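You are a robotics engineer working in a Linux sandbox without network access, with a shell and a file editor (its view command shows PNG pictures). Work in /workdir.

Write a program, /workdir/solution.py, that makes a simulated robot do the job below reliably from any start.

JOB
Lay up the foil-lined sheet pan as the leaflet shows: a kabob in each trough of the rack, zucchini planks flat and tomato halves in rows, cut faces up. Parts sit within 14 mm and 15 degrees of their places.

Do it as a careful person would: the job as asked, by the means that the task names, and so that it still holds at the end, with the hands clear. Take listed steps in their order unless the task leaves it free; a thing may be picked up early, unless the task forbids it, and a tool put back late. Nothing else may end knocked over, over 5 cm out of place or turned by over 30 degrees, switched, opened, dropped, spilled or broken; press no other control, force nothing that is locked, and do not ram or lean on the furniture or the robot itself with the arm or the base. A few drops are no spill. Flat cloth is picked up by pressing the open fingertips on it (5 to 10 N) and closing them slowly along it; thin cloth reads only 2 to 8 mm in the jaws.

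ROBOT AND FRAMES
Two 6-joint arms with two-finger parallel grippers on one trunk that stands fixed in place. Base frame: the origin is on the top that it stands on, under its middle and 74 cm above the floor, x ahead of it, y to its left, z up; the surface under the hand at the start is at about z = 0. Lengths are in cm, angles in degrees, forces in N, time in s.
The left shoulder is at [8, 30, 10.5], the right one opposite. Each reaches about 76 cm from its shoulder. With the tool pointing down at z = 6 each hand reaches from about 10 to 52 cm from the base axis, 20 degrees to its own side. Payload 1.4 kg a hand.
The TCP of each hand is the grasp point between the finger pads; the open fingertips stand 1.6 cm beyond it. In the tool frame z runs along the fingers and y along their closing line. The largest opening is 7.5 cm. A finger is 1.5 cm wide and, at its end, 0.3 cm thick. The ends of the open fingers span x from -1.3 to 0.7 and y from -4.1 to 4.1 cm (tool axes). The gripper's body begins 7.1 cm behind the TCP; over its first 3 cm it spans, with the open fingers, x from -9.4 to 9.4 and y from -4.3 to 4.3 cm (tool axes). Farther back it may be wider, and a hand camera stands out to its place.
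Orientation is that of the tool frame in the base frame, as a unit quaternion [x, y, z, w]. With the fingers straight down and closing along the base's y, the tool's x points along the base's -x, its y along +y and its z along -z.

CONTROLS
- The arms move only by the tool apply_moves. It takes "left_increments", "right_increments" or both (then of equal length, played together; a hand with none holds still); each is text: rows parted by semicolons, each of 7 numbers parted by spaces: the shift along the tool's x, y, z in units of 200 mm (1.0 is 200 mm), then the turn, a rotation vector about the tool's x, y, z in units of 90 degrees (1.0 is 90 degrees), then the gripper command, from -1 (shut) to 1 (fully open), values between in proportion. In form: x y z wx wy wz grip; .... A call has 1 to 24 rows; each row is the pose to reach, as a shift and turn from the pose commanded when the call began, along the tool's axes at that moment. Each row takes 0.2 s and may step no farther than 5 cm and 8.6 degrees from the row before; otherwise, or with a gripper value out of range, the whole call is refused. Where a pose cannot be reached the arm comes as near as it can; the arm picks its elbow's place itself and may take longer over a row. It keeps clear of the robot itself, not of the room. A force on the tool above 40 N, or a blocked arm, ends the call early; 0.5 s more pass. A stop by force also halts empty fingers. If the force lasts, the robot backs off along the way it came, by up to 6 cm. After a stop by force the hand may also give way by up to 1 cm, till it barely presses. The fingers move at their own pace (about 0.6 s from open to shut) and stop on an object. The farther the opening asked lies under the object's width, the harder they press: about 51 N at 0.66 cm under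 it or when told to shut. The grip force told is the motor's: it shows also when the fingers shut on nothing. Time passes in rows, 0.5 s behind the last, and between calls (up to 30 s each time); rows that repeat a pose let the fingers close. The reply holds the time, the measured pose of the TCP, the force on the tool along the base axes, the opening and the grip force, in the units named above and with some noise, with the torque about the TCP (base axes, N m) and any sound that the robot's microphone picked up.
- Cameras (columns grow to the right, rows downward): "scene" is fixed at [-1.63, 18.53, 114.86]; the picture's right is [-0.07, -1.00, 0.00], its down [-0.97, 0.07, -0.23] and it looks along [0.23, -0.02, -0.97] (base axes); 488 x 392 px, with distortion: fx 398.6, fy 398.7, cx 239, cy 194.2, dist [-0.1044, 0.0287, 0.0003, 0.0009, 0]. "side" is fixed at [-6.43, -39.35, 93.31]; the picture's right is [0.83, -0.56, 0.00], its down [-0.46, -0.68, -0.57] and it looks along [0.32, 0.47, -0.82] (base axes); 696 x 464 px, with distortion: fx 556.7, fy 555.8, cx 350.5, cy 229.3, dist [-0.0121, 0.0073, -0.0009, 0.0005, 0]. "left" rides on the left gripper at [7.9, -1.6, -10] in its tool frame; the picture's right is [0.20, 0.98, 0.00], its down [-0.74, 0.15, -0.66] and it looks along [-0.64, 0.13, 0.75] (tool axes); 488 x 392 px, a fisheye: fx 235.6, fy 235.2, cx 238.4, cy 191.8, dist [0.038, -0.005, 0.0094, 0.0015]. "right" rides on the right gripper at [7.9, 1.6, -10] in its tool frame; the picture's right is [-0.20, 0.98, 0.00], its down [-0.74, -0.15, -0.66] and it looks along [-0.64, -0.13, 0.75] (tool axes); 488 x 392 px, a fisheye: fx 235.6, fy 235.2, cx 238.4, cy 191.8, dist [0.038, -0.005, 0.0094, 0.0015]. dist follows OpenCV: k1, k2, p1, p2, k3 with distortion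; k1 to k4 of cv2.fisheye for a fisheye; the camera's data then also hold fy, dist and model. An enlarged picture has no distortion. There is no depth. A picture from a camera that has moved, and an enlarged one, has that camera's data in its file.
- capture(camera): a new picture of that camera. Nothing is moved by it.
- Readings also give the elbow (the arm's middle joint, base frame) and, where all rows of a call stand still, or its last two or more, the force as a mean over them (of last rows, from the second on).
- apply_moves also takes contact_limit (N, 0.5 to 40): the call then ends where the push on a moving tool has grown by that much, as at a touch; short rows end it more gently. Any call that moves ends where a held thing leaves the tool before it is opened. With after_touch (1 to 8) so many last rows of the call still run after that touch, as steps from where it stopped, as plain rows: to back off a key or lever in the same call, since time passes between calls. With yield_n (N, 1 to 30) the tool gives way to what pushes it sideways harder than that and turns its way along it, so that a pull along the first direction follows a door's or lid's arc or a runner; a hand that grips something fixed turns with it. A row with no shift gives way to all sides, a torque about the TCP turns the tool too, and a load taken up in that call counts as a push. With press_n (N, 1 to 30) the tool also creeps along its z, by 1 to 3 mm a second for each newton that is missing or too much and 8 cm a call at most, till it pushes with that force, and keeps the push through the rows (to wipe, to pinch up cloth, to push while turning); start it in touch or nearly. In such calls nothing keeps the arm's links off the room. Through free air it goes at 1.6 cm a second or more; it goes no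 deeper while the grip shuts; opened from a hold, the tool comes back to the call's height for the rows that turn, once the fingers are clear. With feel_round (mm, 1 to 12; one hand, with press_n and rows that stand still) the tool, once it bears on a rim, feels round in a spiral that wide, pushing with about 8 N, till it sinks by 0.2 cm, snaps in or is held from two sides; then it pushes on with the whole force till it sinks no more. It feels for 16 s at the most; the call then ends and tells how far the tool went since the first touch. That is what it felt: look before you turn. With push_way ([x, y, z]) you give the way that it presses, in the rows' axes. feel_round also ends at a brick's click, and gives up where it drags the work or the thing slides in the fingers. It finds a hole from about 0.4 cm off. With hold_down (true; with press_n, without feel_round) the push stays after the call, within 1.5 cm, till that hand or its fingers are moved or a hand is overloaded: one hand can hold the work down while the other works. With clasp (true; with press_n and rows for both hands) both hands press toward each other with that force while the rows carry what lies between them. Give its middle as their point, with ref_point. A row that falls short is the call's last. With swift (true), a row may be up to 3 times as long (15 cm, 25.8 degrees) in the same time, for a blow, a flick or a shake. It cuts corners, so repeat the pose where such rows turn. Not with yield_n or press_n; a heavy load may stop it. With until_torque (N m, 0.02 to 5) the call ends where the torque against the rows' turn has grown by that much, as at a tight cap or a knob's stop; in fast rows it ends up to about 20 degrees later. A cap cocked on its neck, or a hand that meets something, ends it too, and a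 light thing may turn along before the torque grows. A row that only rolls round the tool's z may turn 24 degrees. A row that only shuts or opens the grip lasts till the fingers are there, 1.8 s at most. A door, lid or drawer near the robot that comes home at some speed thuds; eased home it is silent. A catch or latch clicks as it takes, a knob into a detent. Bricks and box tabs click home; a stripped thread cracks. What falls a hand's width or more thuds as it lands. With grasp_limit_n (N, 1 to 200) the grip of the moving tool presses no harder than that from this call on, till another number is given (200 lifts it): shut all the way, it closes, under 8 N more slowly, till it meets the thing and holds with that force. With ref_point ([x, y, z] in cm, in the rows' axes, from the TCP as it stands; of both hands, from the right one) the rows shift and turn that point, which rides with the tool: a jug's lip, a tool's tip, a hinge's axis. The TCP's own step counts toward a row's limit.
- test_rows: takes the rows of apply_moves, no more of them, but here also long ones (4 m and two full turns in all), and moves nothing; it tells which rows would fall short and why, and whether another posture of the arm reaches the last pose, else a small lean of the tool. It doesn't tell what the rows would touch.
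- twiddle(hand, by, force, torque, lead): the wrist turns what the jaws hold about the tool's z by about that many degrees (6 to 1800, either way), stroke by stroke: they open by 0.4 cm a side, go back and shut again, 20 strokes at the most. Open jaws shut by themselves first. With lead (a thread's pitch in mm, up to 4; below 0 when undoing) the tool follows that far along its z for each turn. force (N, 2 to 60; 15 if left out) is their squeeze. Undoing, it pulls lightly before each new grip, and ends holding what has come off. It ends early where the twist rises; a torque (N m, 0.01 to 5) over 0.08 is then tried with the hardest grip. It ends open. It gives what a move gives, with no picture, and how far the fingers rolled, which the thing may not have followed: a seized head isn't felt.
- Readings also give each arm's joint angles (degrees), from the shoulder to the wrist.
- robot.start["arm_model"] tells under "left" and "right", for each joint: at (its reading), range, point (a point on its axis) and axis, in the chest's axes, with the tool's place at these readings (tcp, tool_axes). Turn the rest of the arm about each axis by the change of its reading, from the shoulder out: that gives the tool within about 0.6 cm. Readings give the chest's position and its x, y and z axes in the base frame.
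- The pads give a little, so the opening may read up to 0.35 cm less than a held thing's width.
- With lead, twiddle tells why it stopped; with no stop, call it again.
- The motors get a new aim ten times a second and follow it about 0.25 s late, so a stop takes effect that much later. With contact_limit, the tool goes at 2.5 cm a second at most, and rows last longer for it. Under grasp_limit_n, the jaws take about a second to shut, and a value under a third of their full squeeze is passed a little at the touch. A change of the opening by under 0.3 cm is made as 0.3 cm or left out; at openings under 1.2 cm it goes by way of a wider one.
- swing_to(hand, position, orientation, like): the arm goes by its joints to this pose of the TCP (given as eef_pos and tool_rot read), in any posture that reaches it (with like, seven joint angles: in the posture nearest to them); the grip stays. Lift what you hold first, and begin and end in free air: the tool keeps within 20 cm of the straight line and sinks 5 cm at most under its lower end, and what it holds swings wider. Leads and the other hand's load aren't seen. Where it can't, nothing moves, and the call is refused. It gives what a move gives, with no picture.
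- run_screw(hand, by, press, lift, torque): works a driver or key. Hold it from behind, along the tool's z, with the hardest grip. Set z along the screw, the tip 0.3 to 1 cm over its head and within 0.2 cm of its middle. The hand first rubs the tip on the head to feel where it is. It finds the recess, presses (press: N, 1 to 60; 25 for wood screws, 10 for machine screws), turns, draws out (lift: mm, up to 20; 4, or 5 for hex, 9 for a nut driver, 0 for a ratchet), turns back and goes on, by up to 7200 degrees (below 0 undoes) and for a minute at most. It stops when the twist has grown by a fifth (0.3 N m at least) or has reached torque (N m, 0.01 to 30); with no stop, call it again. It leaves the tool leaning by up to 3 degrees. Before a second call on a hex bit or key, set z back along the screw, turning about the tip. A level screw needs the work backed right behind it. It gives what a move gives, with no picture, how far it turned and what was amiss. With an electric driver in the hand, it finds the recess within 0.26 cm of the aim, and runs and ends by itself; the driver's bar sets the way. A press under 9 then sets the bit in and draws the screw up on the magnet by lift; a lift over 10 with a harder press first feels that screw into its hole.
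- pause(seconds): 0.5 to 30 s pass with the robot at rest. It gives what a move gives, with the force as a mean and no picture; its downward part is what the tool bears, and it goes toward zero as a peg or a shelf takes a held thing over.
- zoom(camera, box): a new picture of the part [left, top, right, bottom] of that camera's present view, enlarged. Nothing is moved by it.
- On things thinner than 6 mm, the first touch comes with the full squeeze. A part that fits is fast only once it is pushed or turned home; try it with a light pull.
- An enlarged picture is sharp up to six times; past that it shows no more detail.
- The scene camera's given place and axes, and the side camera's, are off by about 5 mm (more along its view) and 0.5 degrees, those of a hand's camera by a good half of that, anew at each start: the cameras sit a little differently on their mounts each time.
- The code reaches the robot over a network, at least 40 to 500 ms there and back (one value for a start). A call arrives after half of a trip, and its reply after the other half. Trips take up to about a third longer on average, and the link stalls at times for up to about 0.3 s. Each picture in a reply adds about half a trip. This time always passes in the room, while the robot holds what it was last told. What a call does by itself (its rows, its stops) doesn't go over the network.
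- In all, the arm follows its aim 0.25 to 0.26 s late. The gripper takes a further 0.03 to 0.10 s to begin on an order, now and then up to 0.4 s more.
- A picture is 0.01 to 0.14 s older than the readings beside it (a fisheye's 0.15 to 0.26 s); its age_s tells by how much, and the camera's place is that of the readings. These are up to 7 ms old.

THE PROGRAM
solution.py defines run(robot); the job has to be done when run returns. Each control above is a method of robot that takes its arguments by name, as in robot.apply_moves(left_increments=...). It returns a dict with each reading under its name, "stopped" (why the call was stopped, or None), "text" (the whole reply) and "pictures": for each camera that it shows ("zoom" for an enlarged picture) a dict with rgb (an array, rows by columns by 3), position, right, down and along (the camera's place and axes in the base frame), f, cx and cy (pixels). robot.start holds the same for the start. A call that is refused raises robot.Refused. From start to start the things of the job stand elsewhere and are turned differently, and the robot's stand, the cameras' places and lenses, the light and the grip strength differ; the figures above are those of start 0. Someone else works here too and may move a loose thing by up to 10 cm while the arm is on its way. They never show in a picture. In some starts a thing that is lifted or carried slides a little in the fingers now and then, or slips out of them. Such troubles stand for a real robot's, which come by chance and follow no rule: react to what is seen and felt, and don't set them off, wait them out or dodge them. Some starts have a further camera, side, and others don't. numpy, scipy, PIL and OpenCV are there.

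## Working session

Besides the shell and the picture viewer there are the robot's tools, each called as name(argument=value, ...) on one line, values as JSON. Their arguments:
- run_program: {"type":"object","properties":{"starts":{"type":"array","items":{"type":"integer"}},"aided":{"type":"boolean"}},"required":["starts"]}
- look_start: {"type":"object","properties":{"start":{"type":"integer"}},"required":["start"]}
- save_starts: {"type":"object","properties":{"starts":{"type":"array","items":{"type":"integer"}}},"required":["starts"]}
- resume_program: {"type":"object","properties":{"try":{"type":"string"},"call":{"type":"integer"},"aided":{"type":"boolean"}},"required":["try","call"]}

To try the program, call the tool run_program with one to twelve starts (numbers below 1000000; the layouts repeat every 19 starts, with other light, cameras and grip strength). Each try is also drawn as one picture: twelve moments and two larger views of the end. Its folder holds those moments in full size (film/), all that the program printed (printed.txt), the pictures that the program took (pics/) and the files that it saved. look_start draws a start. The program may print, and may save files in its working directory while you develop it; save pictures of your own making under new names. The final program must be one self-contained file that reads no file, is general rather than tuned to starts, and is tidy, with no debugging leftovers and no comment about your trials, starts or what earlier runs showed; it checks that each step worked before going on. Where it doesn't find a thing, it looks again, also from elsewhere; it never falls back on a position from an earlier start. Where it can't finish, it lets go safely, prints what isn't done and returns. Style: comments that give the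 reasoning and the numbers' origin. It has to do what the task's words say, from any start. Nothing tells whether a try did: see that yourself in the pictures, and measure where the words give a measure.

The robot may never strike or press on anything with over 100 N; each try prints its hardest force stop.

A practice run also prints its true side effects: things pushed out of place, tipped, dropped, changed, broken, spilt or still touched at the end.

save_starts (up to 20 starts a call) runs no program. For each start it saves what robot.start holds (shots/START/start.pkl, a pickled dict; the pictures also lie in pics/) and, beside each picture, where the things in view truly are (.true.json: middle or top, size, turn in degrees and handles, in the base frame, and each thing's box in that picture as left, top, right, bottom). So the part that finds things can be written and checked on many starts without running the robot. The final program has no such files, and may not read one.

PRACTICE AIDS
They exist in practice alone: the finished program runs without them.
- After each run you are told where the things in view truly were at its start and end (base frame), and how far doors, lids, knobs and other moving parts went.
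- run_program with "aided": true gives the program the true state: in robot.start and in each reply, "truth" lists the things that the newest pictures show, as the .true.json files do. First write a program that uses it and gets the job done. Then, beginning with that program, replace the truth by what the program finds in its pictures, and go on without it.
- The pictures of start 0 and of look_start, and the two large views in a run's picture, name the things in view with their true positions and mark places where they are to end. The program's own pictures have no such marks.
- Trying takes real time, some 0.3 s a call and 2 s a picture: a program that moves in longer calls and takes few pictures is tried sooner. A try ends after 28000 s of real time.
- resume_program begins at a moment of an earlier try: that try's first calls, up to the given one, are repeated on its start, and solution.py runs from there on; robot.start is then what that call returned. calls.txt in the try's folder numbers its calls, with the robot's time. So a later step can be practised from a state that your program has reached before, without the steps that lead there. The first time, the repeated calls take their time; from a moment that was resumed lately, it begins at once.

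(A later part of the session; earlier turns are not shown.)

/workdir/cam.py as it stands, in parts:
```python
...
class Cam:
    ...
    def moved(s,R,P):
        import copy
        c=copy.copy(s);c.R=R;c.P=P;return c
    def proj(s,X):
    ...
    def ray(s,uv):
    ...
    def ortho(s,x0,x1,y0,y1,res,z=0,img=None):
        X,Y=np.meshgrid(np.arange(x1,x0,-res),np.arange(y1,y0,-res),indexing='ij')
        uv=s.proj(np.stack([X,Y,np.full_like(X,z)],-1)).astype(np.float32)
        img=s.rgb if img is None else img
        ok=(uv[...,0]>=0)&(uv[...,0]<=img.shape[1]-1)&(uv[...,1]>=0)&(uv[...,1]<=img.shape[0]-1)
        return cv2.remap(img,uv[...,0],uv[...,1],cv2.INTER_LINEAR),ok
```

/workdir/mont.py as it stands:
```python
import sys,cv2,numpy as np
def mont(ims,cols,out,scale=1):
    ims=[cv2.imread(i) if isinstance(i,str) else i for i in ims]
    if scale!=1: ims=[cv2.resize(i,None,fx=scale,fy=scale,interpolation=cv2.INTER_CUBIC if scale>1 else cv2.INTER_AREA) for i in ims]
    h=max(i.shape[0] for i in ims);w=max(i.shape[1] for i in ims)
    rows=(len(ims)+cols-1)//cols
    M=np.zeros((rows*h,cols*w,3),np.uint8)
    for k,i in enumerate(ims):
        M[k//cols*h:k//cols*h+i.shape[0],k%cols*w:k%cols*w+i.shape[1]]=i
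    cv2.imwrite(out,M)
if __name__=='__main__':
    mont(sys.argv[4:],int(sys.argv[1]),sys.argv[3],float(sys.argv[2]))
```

View /workdir/v/a.png

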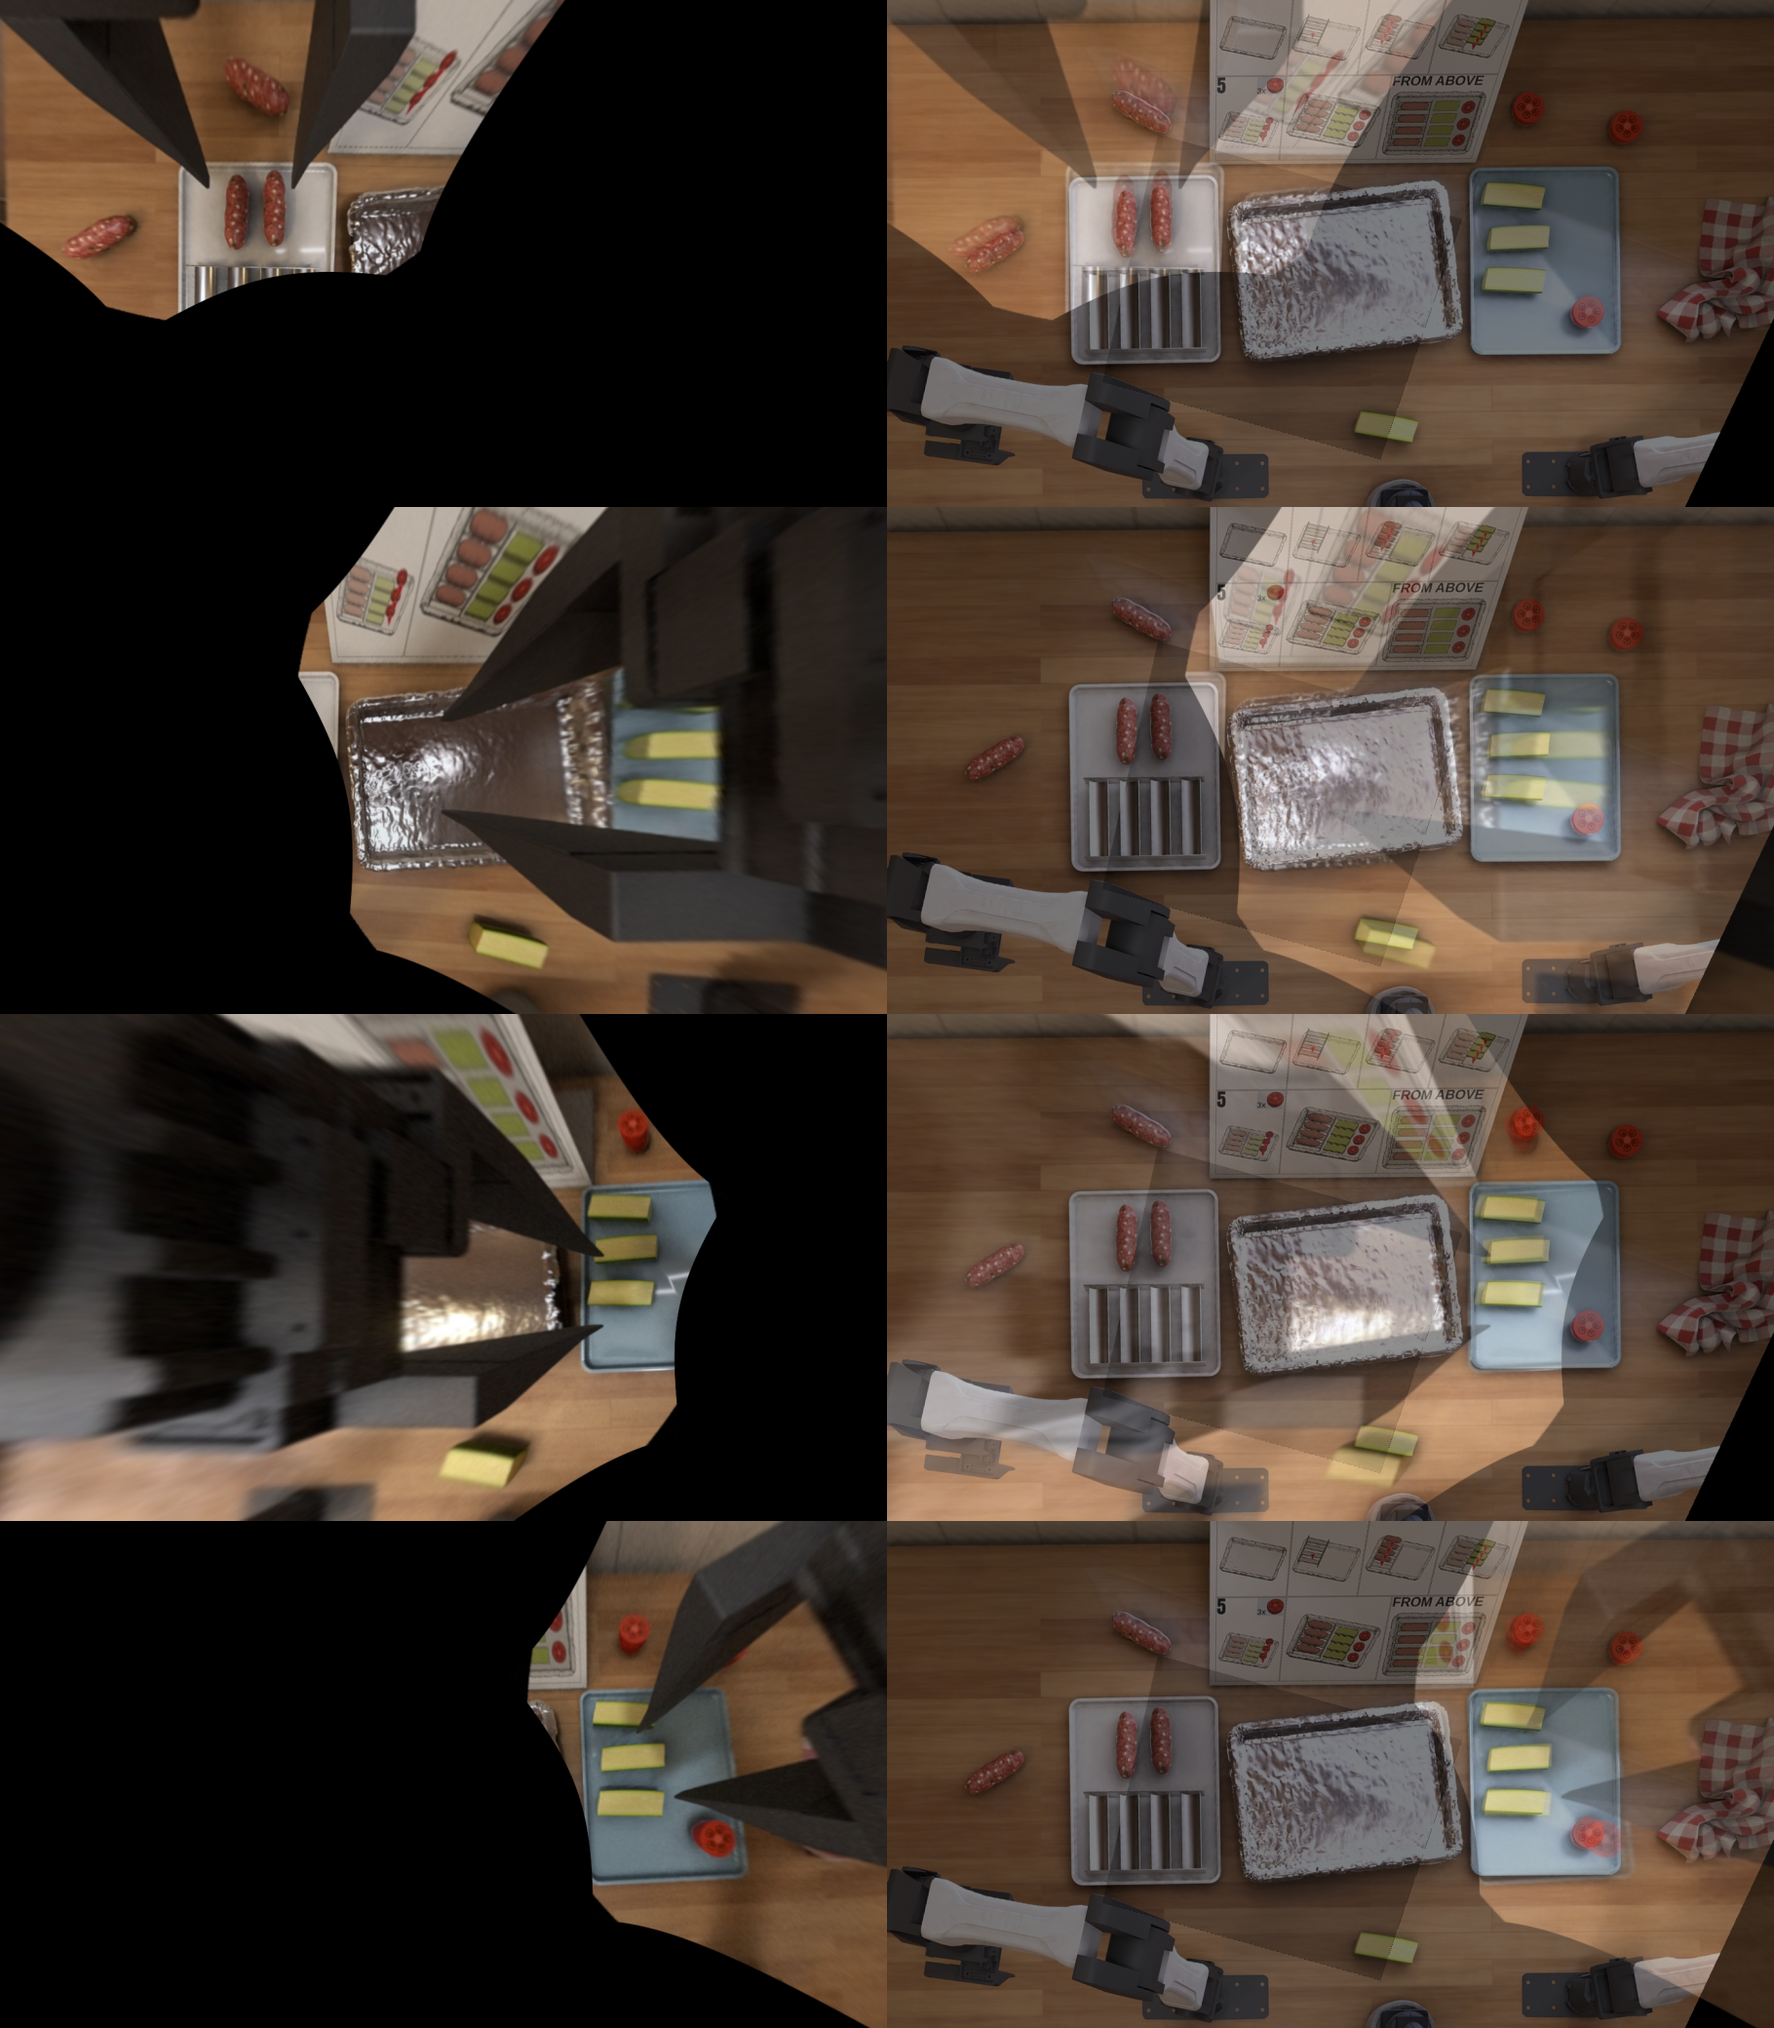

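run_program(starts=[14], aided=true)

```text
start 14: the program ran to its end; ended at 50 s after 44 calls; force stops 0; side effects: none; picture: runs/008_start14/film.png
truly, at the start (base frame, cm): foil-lined sheet pan middle [37.6, 8.1, 1.2], turned 6.0 degrees; kabob rack middle [31.6, 39.2, 1.7], turned 1.0 degrees; shaped beef kabob middle [41.4, 62.8, 1.5], turned -58.0 degrees; zucchini plank middle [13.5, 1.7, 0.9], turned -101.0 degrees; shaped beef kabob middle [45.3, 42.1, 1.9], turned -1.0 degrees; zucchini plank middle [36.1, -18.4, 1.3], turned -93.0 degrees; shaped beef kabob middle [46.0, 36.7, 1.9], turned 3.0 degrees; zucchini plank middle [42.7, -19.2, 1.3], turned -88.0 degrees; shaped beef kabob middle [63.1, 39.7, 1.5], turned -120.0 degrees; zucchini plank middle [49.3, -18.4, 1.3], turned -95.0 degrees; tomato half middle [30.9, -29.5, 1.6], turned -90.0 degrees; tomato half middle [62.9, -20.8, 1.2], turned 15.0 degrees; tomato half middle [59.9, -36.0, 1.2], turned 34.0 degrees; vegetable platter middle [39.4, -23.5, 0.6], turned -90.0 degrees; meat platter middle [38.4, 39.3, 0.6], turned -89.0 degrees; checked tea towel middle [35.6, -54.0, 1.8], its own corners [[32.6, -46.0, 0.1], [26.8, -51.8, 1.8], [42.5, -64.5, 0.1], [49.5, -49.7, 0.1]], 33% lying open
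truly, at the end (base frame, cm): foil-lined sheet pan middle [37.6, 8.1, 1.2], turned 6.0 degrees; kabob rack middle [31.6, 39.2, 1.7], turned 1.0 degrees; shaped beef kabob middle [41.4, 62.8, 1.5], turned -58.0 degrees; zucchini plank middle [13.5, 1.7, 0.9], turned -101.0 degrees; shaped beef kabob middle [45.3, 42.1, 1.9], turned -1.0 degrees; zucchini plank middle [36.1, -18.4, 1.3], turned -93.0 degrees; shaped beef kabob middle [46.0, 36.7, 1.9], turned 3.0 degrees; zucchini plank middle [42.7, -19.2, 1.3], turned -88.0 degrees; shaped beef kabob middle [63.1, 39.7, 1.5], turned -120.0 degrees; zucchini plank middle [49.3, -18.4, 1.3], turned -95.0 degrees; tomato half middle [30.9, -29.5, 1.6], turned -90.0 degrees; tomato half middle [62.9, -20.8, 1.2], turned 15.0 degrees; tomato half middle [59.9, -36.0, 1.2], turned 34.0 degrees; meat platter middle [38.4, 39.3, 0.6], turned -89.0 degrees; leaflet middle [64.9, 8.0, 13.3], turned -90.0 degrees; vegetable platter middle [39.4, -23.5, 0.6], turned -90.0 degrees
```

```bash
cd /workdir; rm v/a.png; d=$(ls -d runs/*_start14 | tail -1); python3 mont.py 4 1 v/a.png $d/pics/*zoom.png
```

```text
(no output)
```

View /workdir/v/a.png

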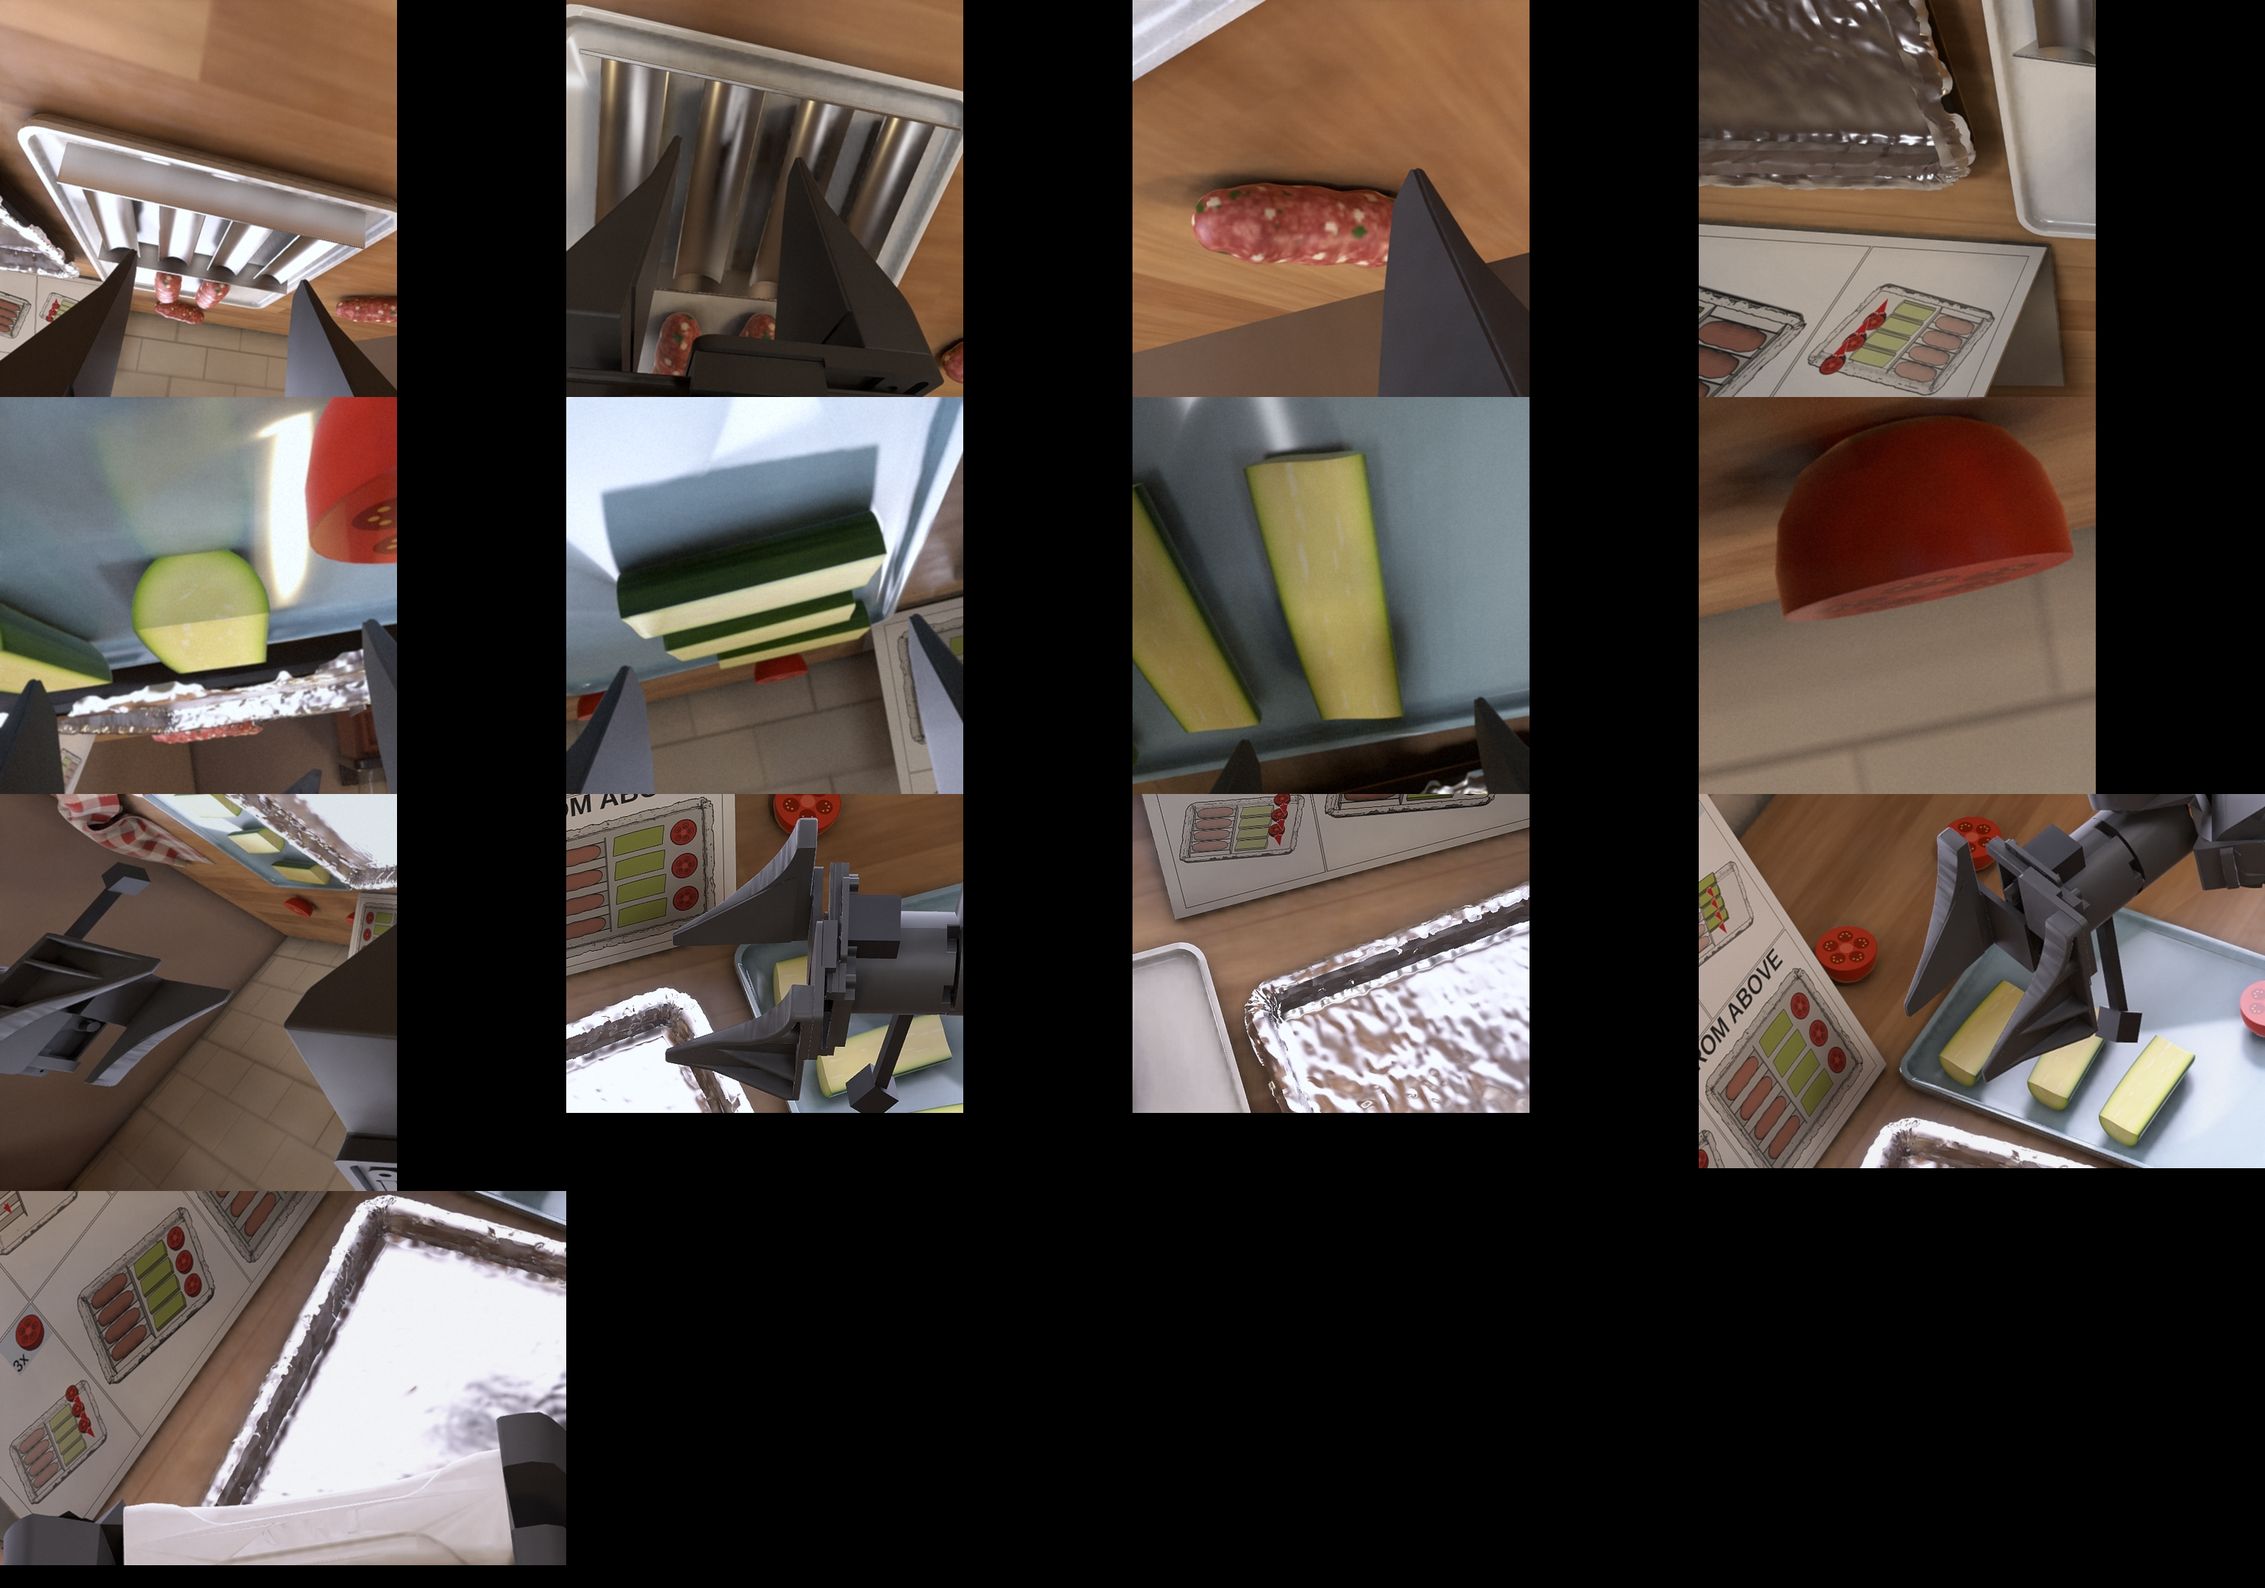

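```bash
cd /workdir
cat > a2.py <<'E'
import pickle,sys
from cam import *
from mont import mont
log=pickle.load(open('runs/006_start14/log.pkl','rb'))
box=(10,70,-45,75,.12)
def hp(o,ok):
    g=np.log(o.astype(np.float32).mean(2)+10);w=ok.astype(np.float32)
    b=lambda a,s:cv2.GaussianBlur(a,(0,0),s)
    d=b(g*w,1)/(b(w,1)+1e-6)-b(g*w,8)/(b(w,8)+1e-6)
    return d*w
O=0
for k,r in log:
    if k=='zoom':
        o,ok=Cam(r['pictures']['zoom']).ortho(*box); h=hp(o,ok)
        O=np.where(ok,h,O)
ims=[O]
for i in (18,21,28):
    k,r=log[i];o,ok=Cam(r['pictures'][k]).ortho(*box);ims.append(hp(o,ok))
mont([cv2.cvtColor(np.clip(128+i*2000,0,255).astype(np.uint8),cv2.COLOR_GRAY2BGR) for i in ims],2,'v/a.png',.8)
E
python3 a2.py
```

```text
(no output)
```

View /workdir/v/a.png

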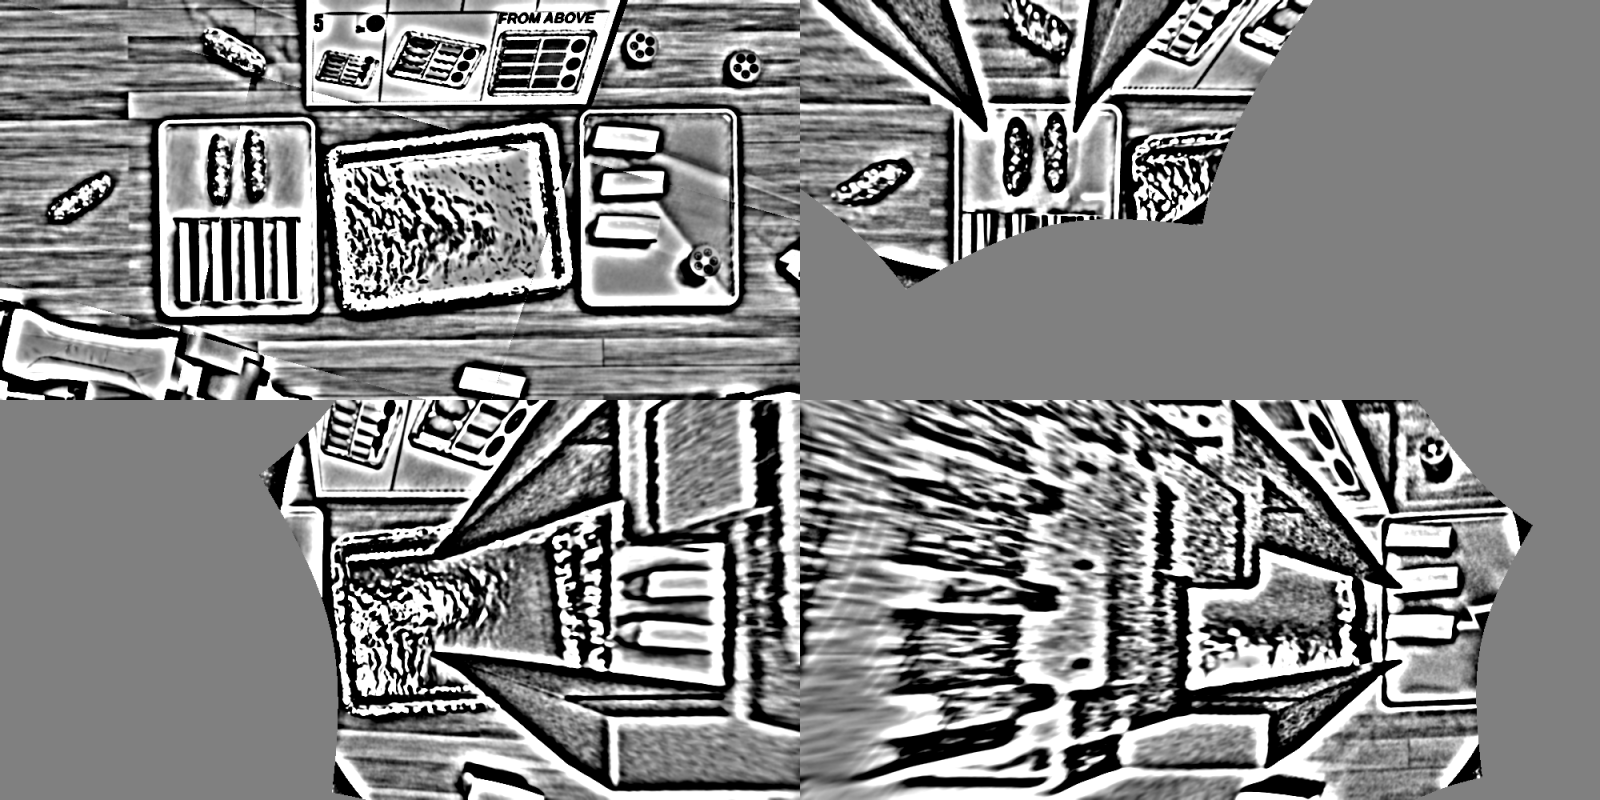

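```bash
cd /workdir; ls runs/008_start14/pics/ | grep -E "left.png|right.png" | tr '\n' ' '; python3 - <<'E'
import cv2,numpy as np,glob
from mont import mont
L=sorted(glob.glob('runs/008_start14/pics/*_left.png'))
ims=[]
for f in (L[1],L[2],L[4],sorted(glob.glob('runs/008_start14/pics/*_right.png'))[1]):
    im=cv2.imread(f)[130:,60:420]
    im=(255*(im/255.)**.55).astype(np.uint8)
    im=cv2.resize(im,None,fx=2.5,fy=2.5,interpolation=cv2.INTER_CUBIC)
    for x in range(60,420,20):
        cv2.line(im,(int((x-60)*2.5),0),(int((x-60)*2.5),8),(0,0,255));cv2.putText(im,str(x),(int((x-60)*2.5),20),0,.4,(0,0,255))
    for y in range(140,392,20): cv2.putText(im,str(y),(0,int((y-130)*2.5)),0,.4,(0,0,255))
    ims.append(im)
mont(ims,2,'v/a.png')
E
```

```text
000_left.png 000_right.png 003_left.png 008_left.png 014_left.png 019_left.png 024_right.png 029_right.png 032_right.png 037_right.png 044_left.png 
```

View /workdir/v/a.png

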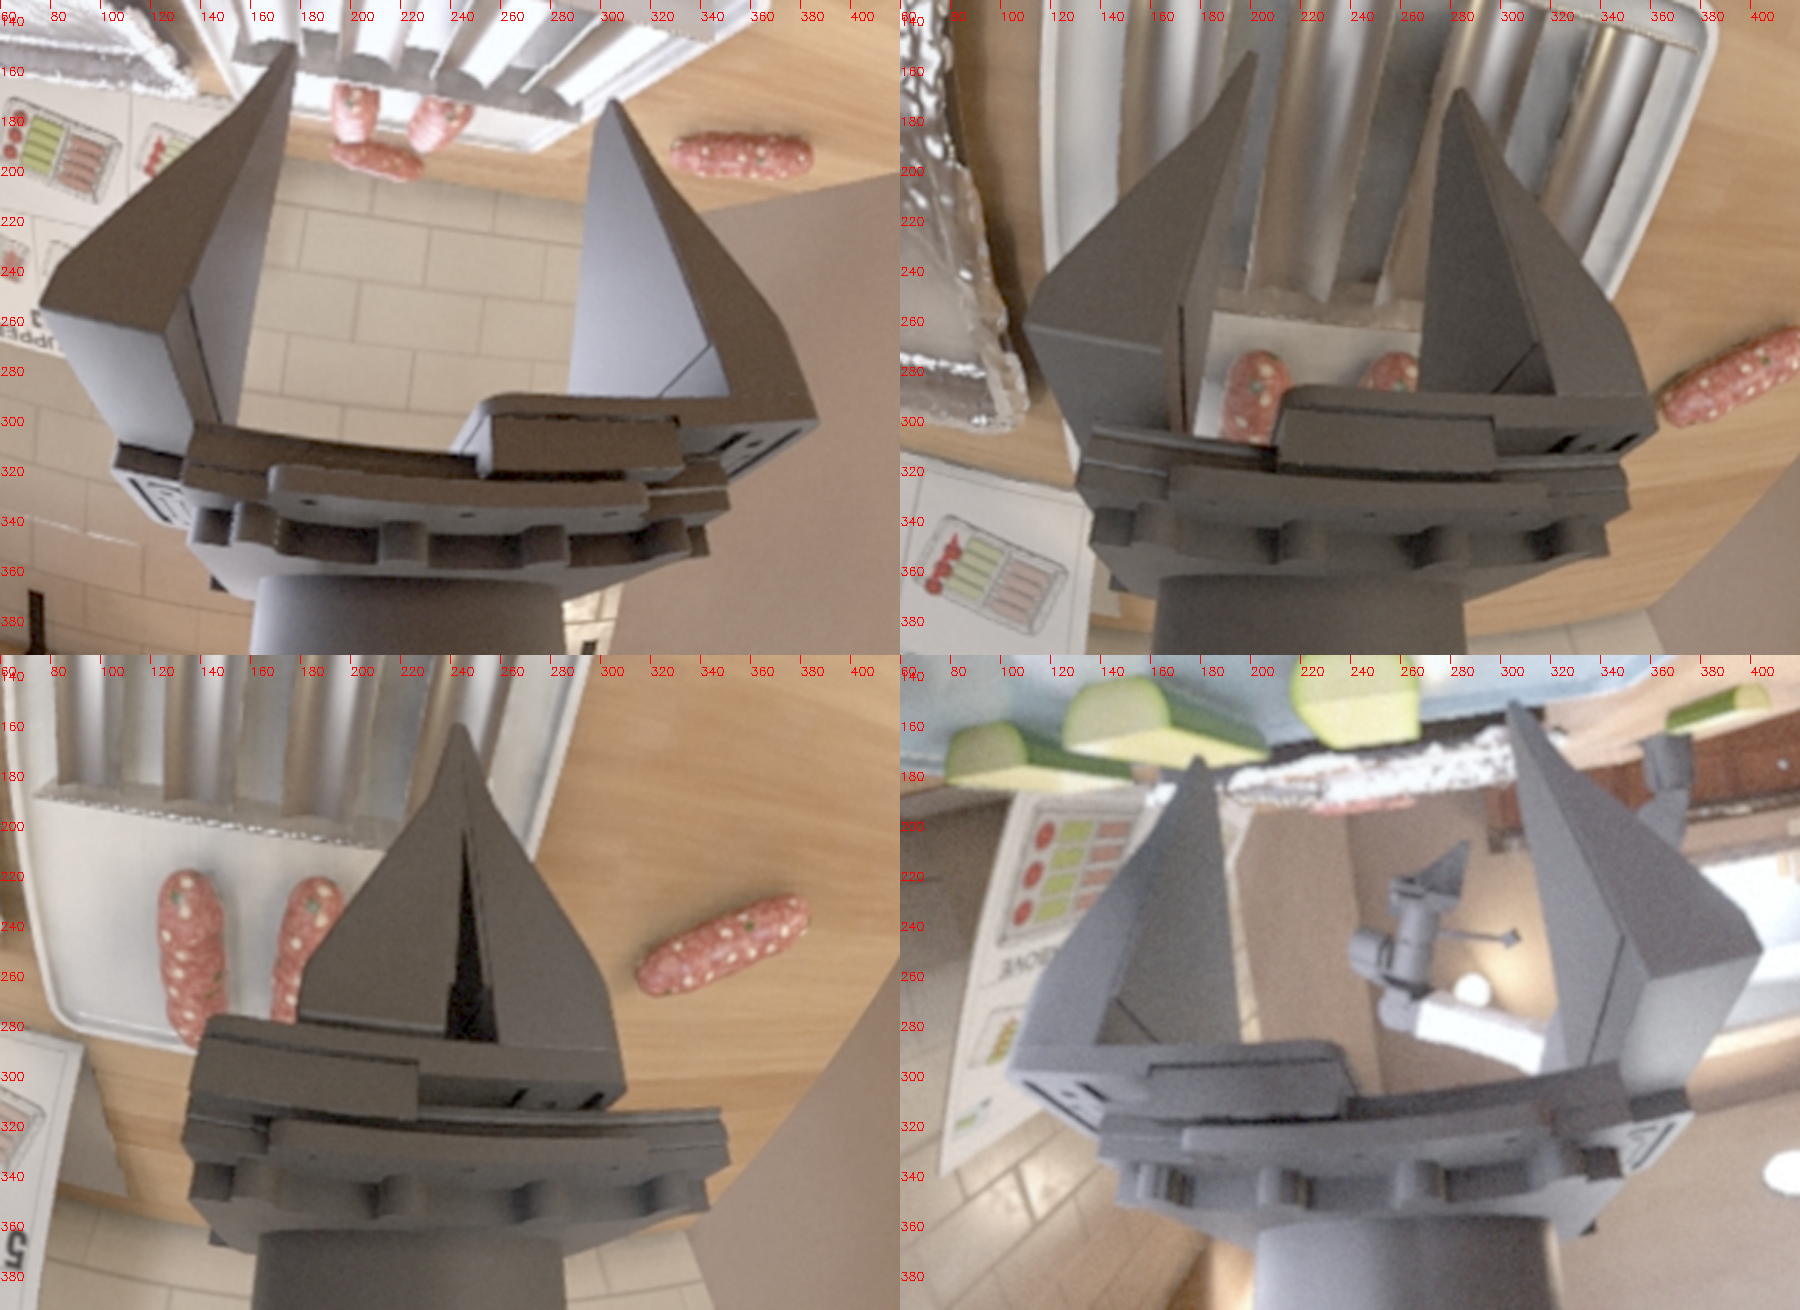

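```bash
cd /workdir; cat > a3.py <<'E'
import pickle
from cam import *
from scipy.optimize import least_squares
log=pickle.load(open('runs/006_start14/log.pkl','rb'))
M={}
for k,r in log:
    if k in('left','right'):
        c=Cam(r['pictures'][k]);p=np.array(r[k+'_eef_pos']);R=Rot.from_quat(r[k+'_tool_rot']).as_matrix()
        M.setdefault(k,[]).append((R.T@c.R,R.T@(c.P-p)));
        M[k+'c']=c
for k in('left','right'):
    Rm=Rot.from_matrix([m[0] for m in M[k]]).mean();Pm=np.mean([m[1] for m in M[k]],0)
    print(k,Pm,np.std([m[1] for m in M[k]],0),np.round(Rm.as_matrix().T,4))
    M[k]=M[k+'c'].moved(Rm.as_matrix(),Pm)
px=lambda x,y:np.array([(x%900)/2.5+60-.3,(y%655)/2.5+130-.3])
def tri(name,obs):
    f=lambda X:np.concatenate([M[k].proj([X[0],s*(X[1]+w/2),X[2]])-px(*uv) for k,s,w,uv in obs])
    r=least_squares(f,[0,0,-2]);print(name,np.round(r.x,2),np.round(r.fun,1))
l,r='left','right'
tri('tipL',[(l,-1,7.5,(290,41)),(l,1,7.5,(611,99)),(l,-1,4.69,(1251,51)),(l,1,4.69,(1459,88))])
tri('tipR',[(r,-1,7.5,(1199,756)),(r,1,7.5,(1513,702))])
tri('-outer corner',[(l,-1,7.5,(41,303)),(l,-1,4.69,(1024,320))])
tri('-outer knee',[(l,-1,7.5,(57,263)),(l,-1,4.69,(1043,278)),(l,-1,0,(304,962))])
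tri('-inner corner',[(l,-1,7.5,(163,332)),(l,-1,4.69,(1162,350))])
tri('+outer corner',[(l,1,7.5,(818,418)),(l,1,4.69,(1657,425)),(l,1,0,(626,1088))])
tri('+outer knee',[(l,1,7.5,(778,325)),(l,1,4.69,(1627,330)),(l,1,0,(607,985))])
tri('pad near end',[(l,1,7.5,(712,345)),(l,1,4.69,(1537,343)),(l,-1,7.5,(187,288)),(l,-1,4.69,(1181,305))])
tri('slider',[(l,1,7.5,(487,397)),(l,1,4.69,(1283,392)),(l,1,0,(208,1018))])
# far edges of the inner faces: intersect with the plane y = w/2
for s,w,uv in((-1,7.5,(270,190)),(-1,7.5,(238,424)),(1,7.5,(592,150)),(1,7.5,(570,392)),(1,7.5,(598,118)),(1,7.5,(650,195)),(-1,7.5,(250,130))):
    d=M[l].ray(px(*uv));print(s,uv,np.round(M[l].P+d*(s*w/2-M[l].P[1])/d[1],2))
E
python3 a3.py
```

```text
left [  7.81239858  -1.76929321 -10.0456234 ] [0.01176395 0.01801846 0.0195973 ] [[ 2.042e-01  9.789e-01 -8.000e-04]
 [-7.387e-01  1.536e-01 -6.563e-01]
 [-6.423e-01  1.346e-01  7.545e-01]]
right [ 7.89371277  1.66482722 -9.93033025] [0.02266157 0.01773071 0.0182706 ] [[-0.2021  0.9794 -0.0011]
 [-0.7384 -0.1531 -0.6567]
 [-0.6433 -0.132   0.7541]]
tipL [0.56 0.17 1.6 ] [ 0.3  0.3  0.2 -0.3 -0.3  0.  -0.1 -0.1]
tipR [-0.87  0.77  3.78] [-0. -0.  0.  0.]
-outer corner [ 0.21  2.62 -5.91] [ 0.1 -0.5 -0.1  0.5]
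-outer knee [ 0.82  2.33 -5.52] [ 0.1 -0.8  0.1  0.5 -0.1  0.3]
-inner corner [ 0.6   0.45 -6.16] [ 0. -0. -0.  0.]
+outer corner [ 0.66  2.3  -6.92] [ 0.4  1.3 -0.3  0.3  0.1 -1.4]
+outer knee [ 0.3   2.55 -4.85] [ 1.   2.9 -1.6  0.1  0.7 -2.6]
pad near end [ 0.91  0.26 -5.58] [-0.2  0.3 -0.3 -0.2 -1.1 -0.1  0.7 -0.1]
slider [ 0.63 -3.47 -6.52] [-0.1  0.9  0.2 -1.  -0.   0.1]
-1 (270, 190) [-1.58 -3.75 -1.1 ]
-1 (238, 424) [-4.76 -3.75 -5.22]
1 (592, 150) [-0.7   3.75  1.02]
1 (570, 392) [-4.23  3.75 -3.81]
1 (598, 118) [-0.02  3.75  1.49]
1 (650, 195) [ 0.9   3.75 -2.17]
-1 (250, 130) [ 1.42 -3.75 -2.67]
```

```bash
cd /workdir
cat > a4.py <<'E'
import pickle,sys
from cam import *
from mont import mont
def scores(rgb):
    f=cv2.GaussianBlur(rgb.astype(np.float32),(0,0),.7)
    r,g,b=f[...,0],f[...,1],f[...,2]
    v=f.max(2)+20
    a=(r-g)/v;c=(g-b)/v
    red=a-1.2*np.abs(c)
    green=np.minimum(c-1.6*a,c)
    wood=np.minimum(np.minimum(c-.45*a,a-.45*c)*2,1)
    return red,green,wood
ims=[]
for s,idx in ((14,(10,18,25,5)),(2,(4,18,26,33)),(6,(6,13,21,29))):
    log=pickle.load(open(f'runs/006_start{s}/log.pkl','rb'))
    for i in idx:
        k,r=log[i];im=r['pictures'][k]['rgb']
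        R,G,W=scores(im)
        ims+=[im[...,::-1],np.clip(np.dstack([W,G,R])*700,0,255).astype(np.uint8)]
mont(ims,6,'v/a.png',.68)
E
python3 a4.py
```

```text
(no output)
```

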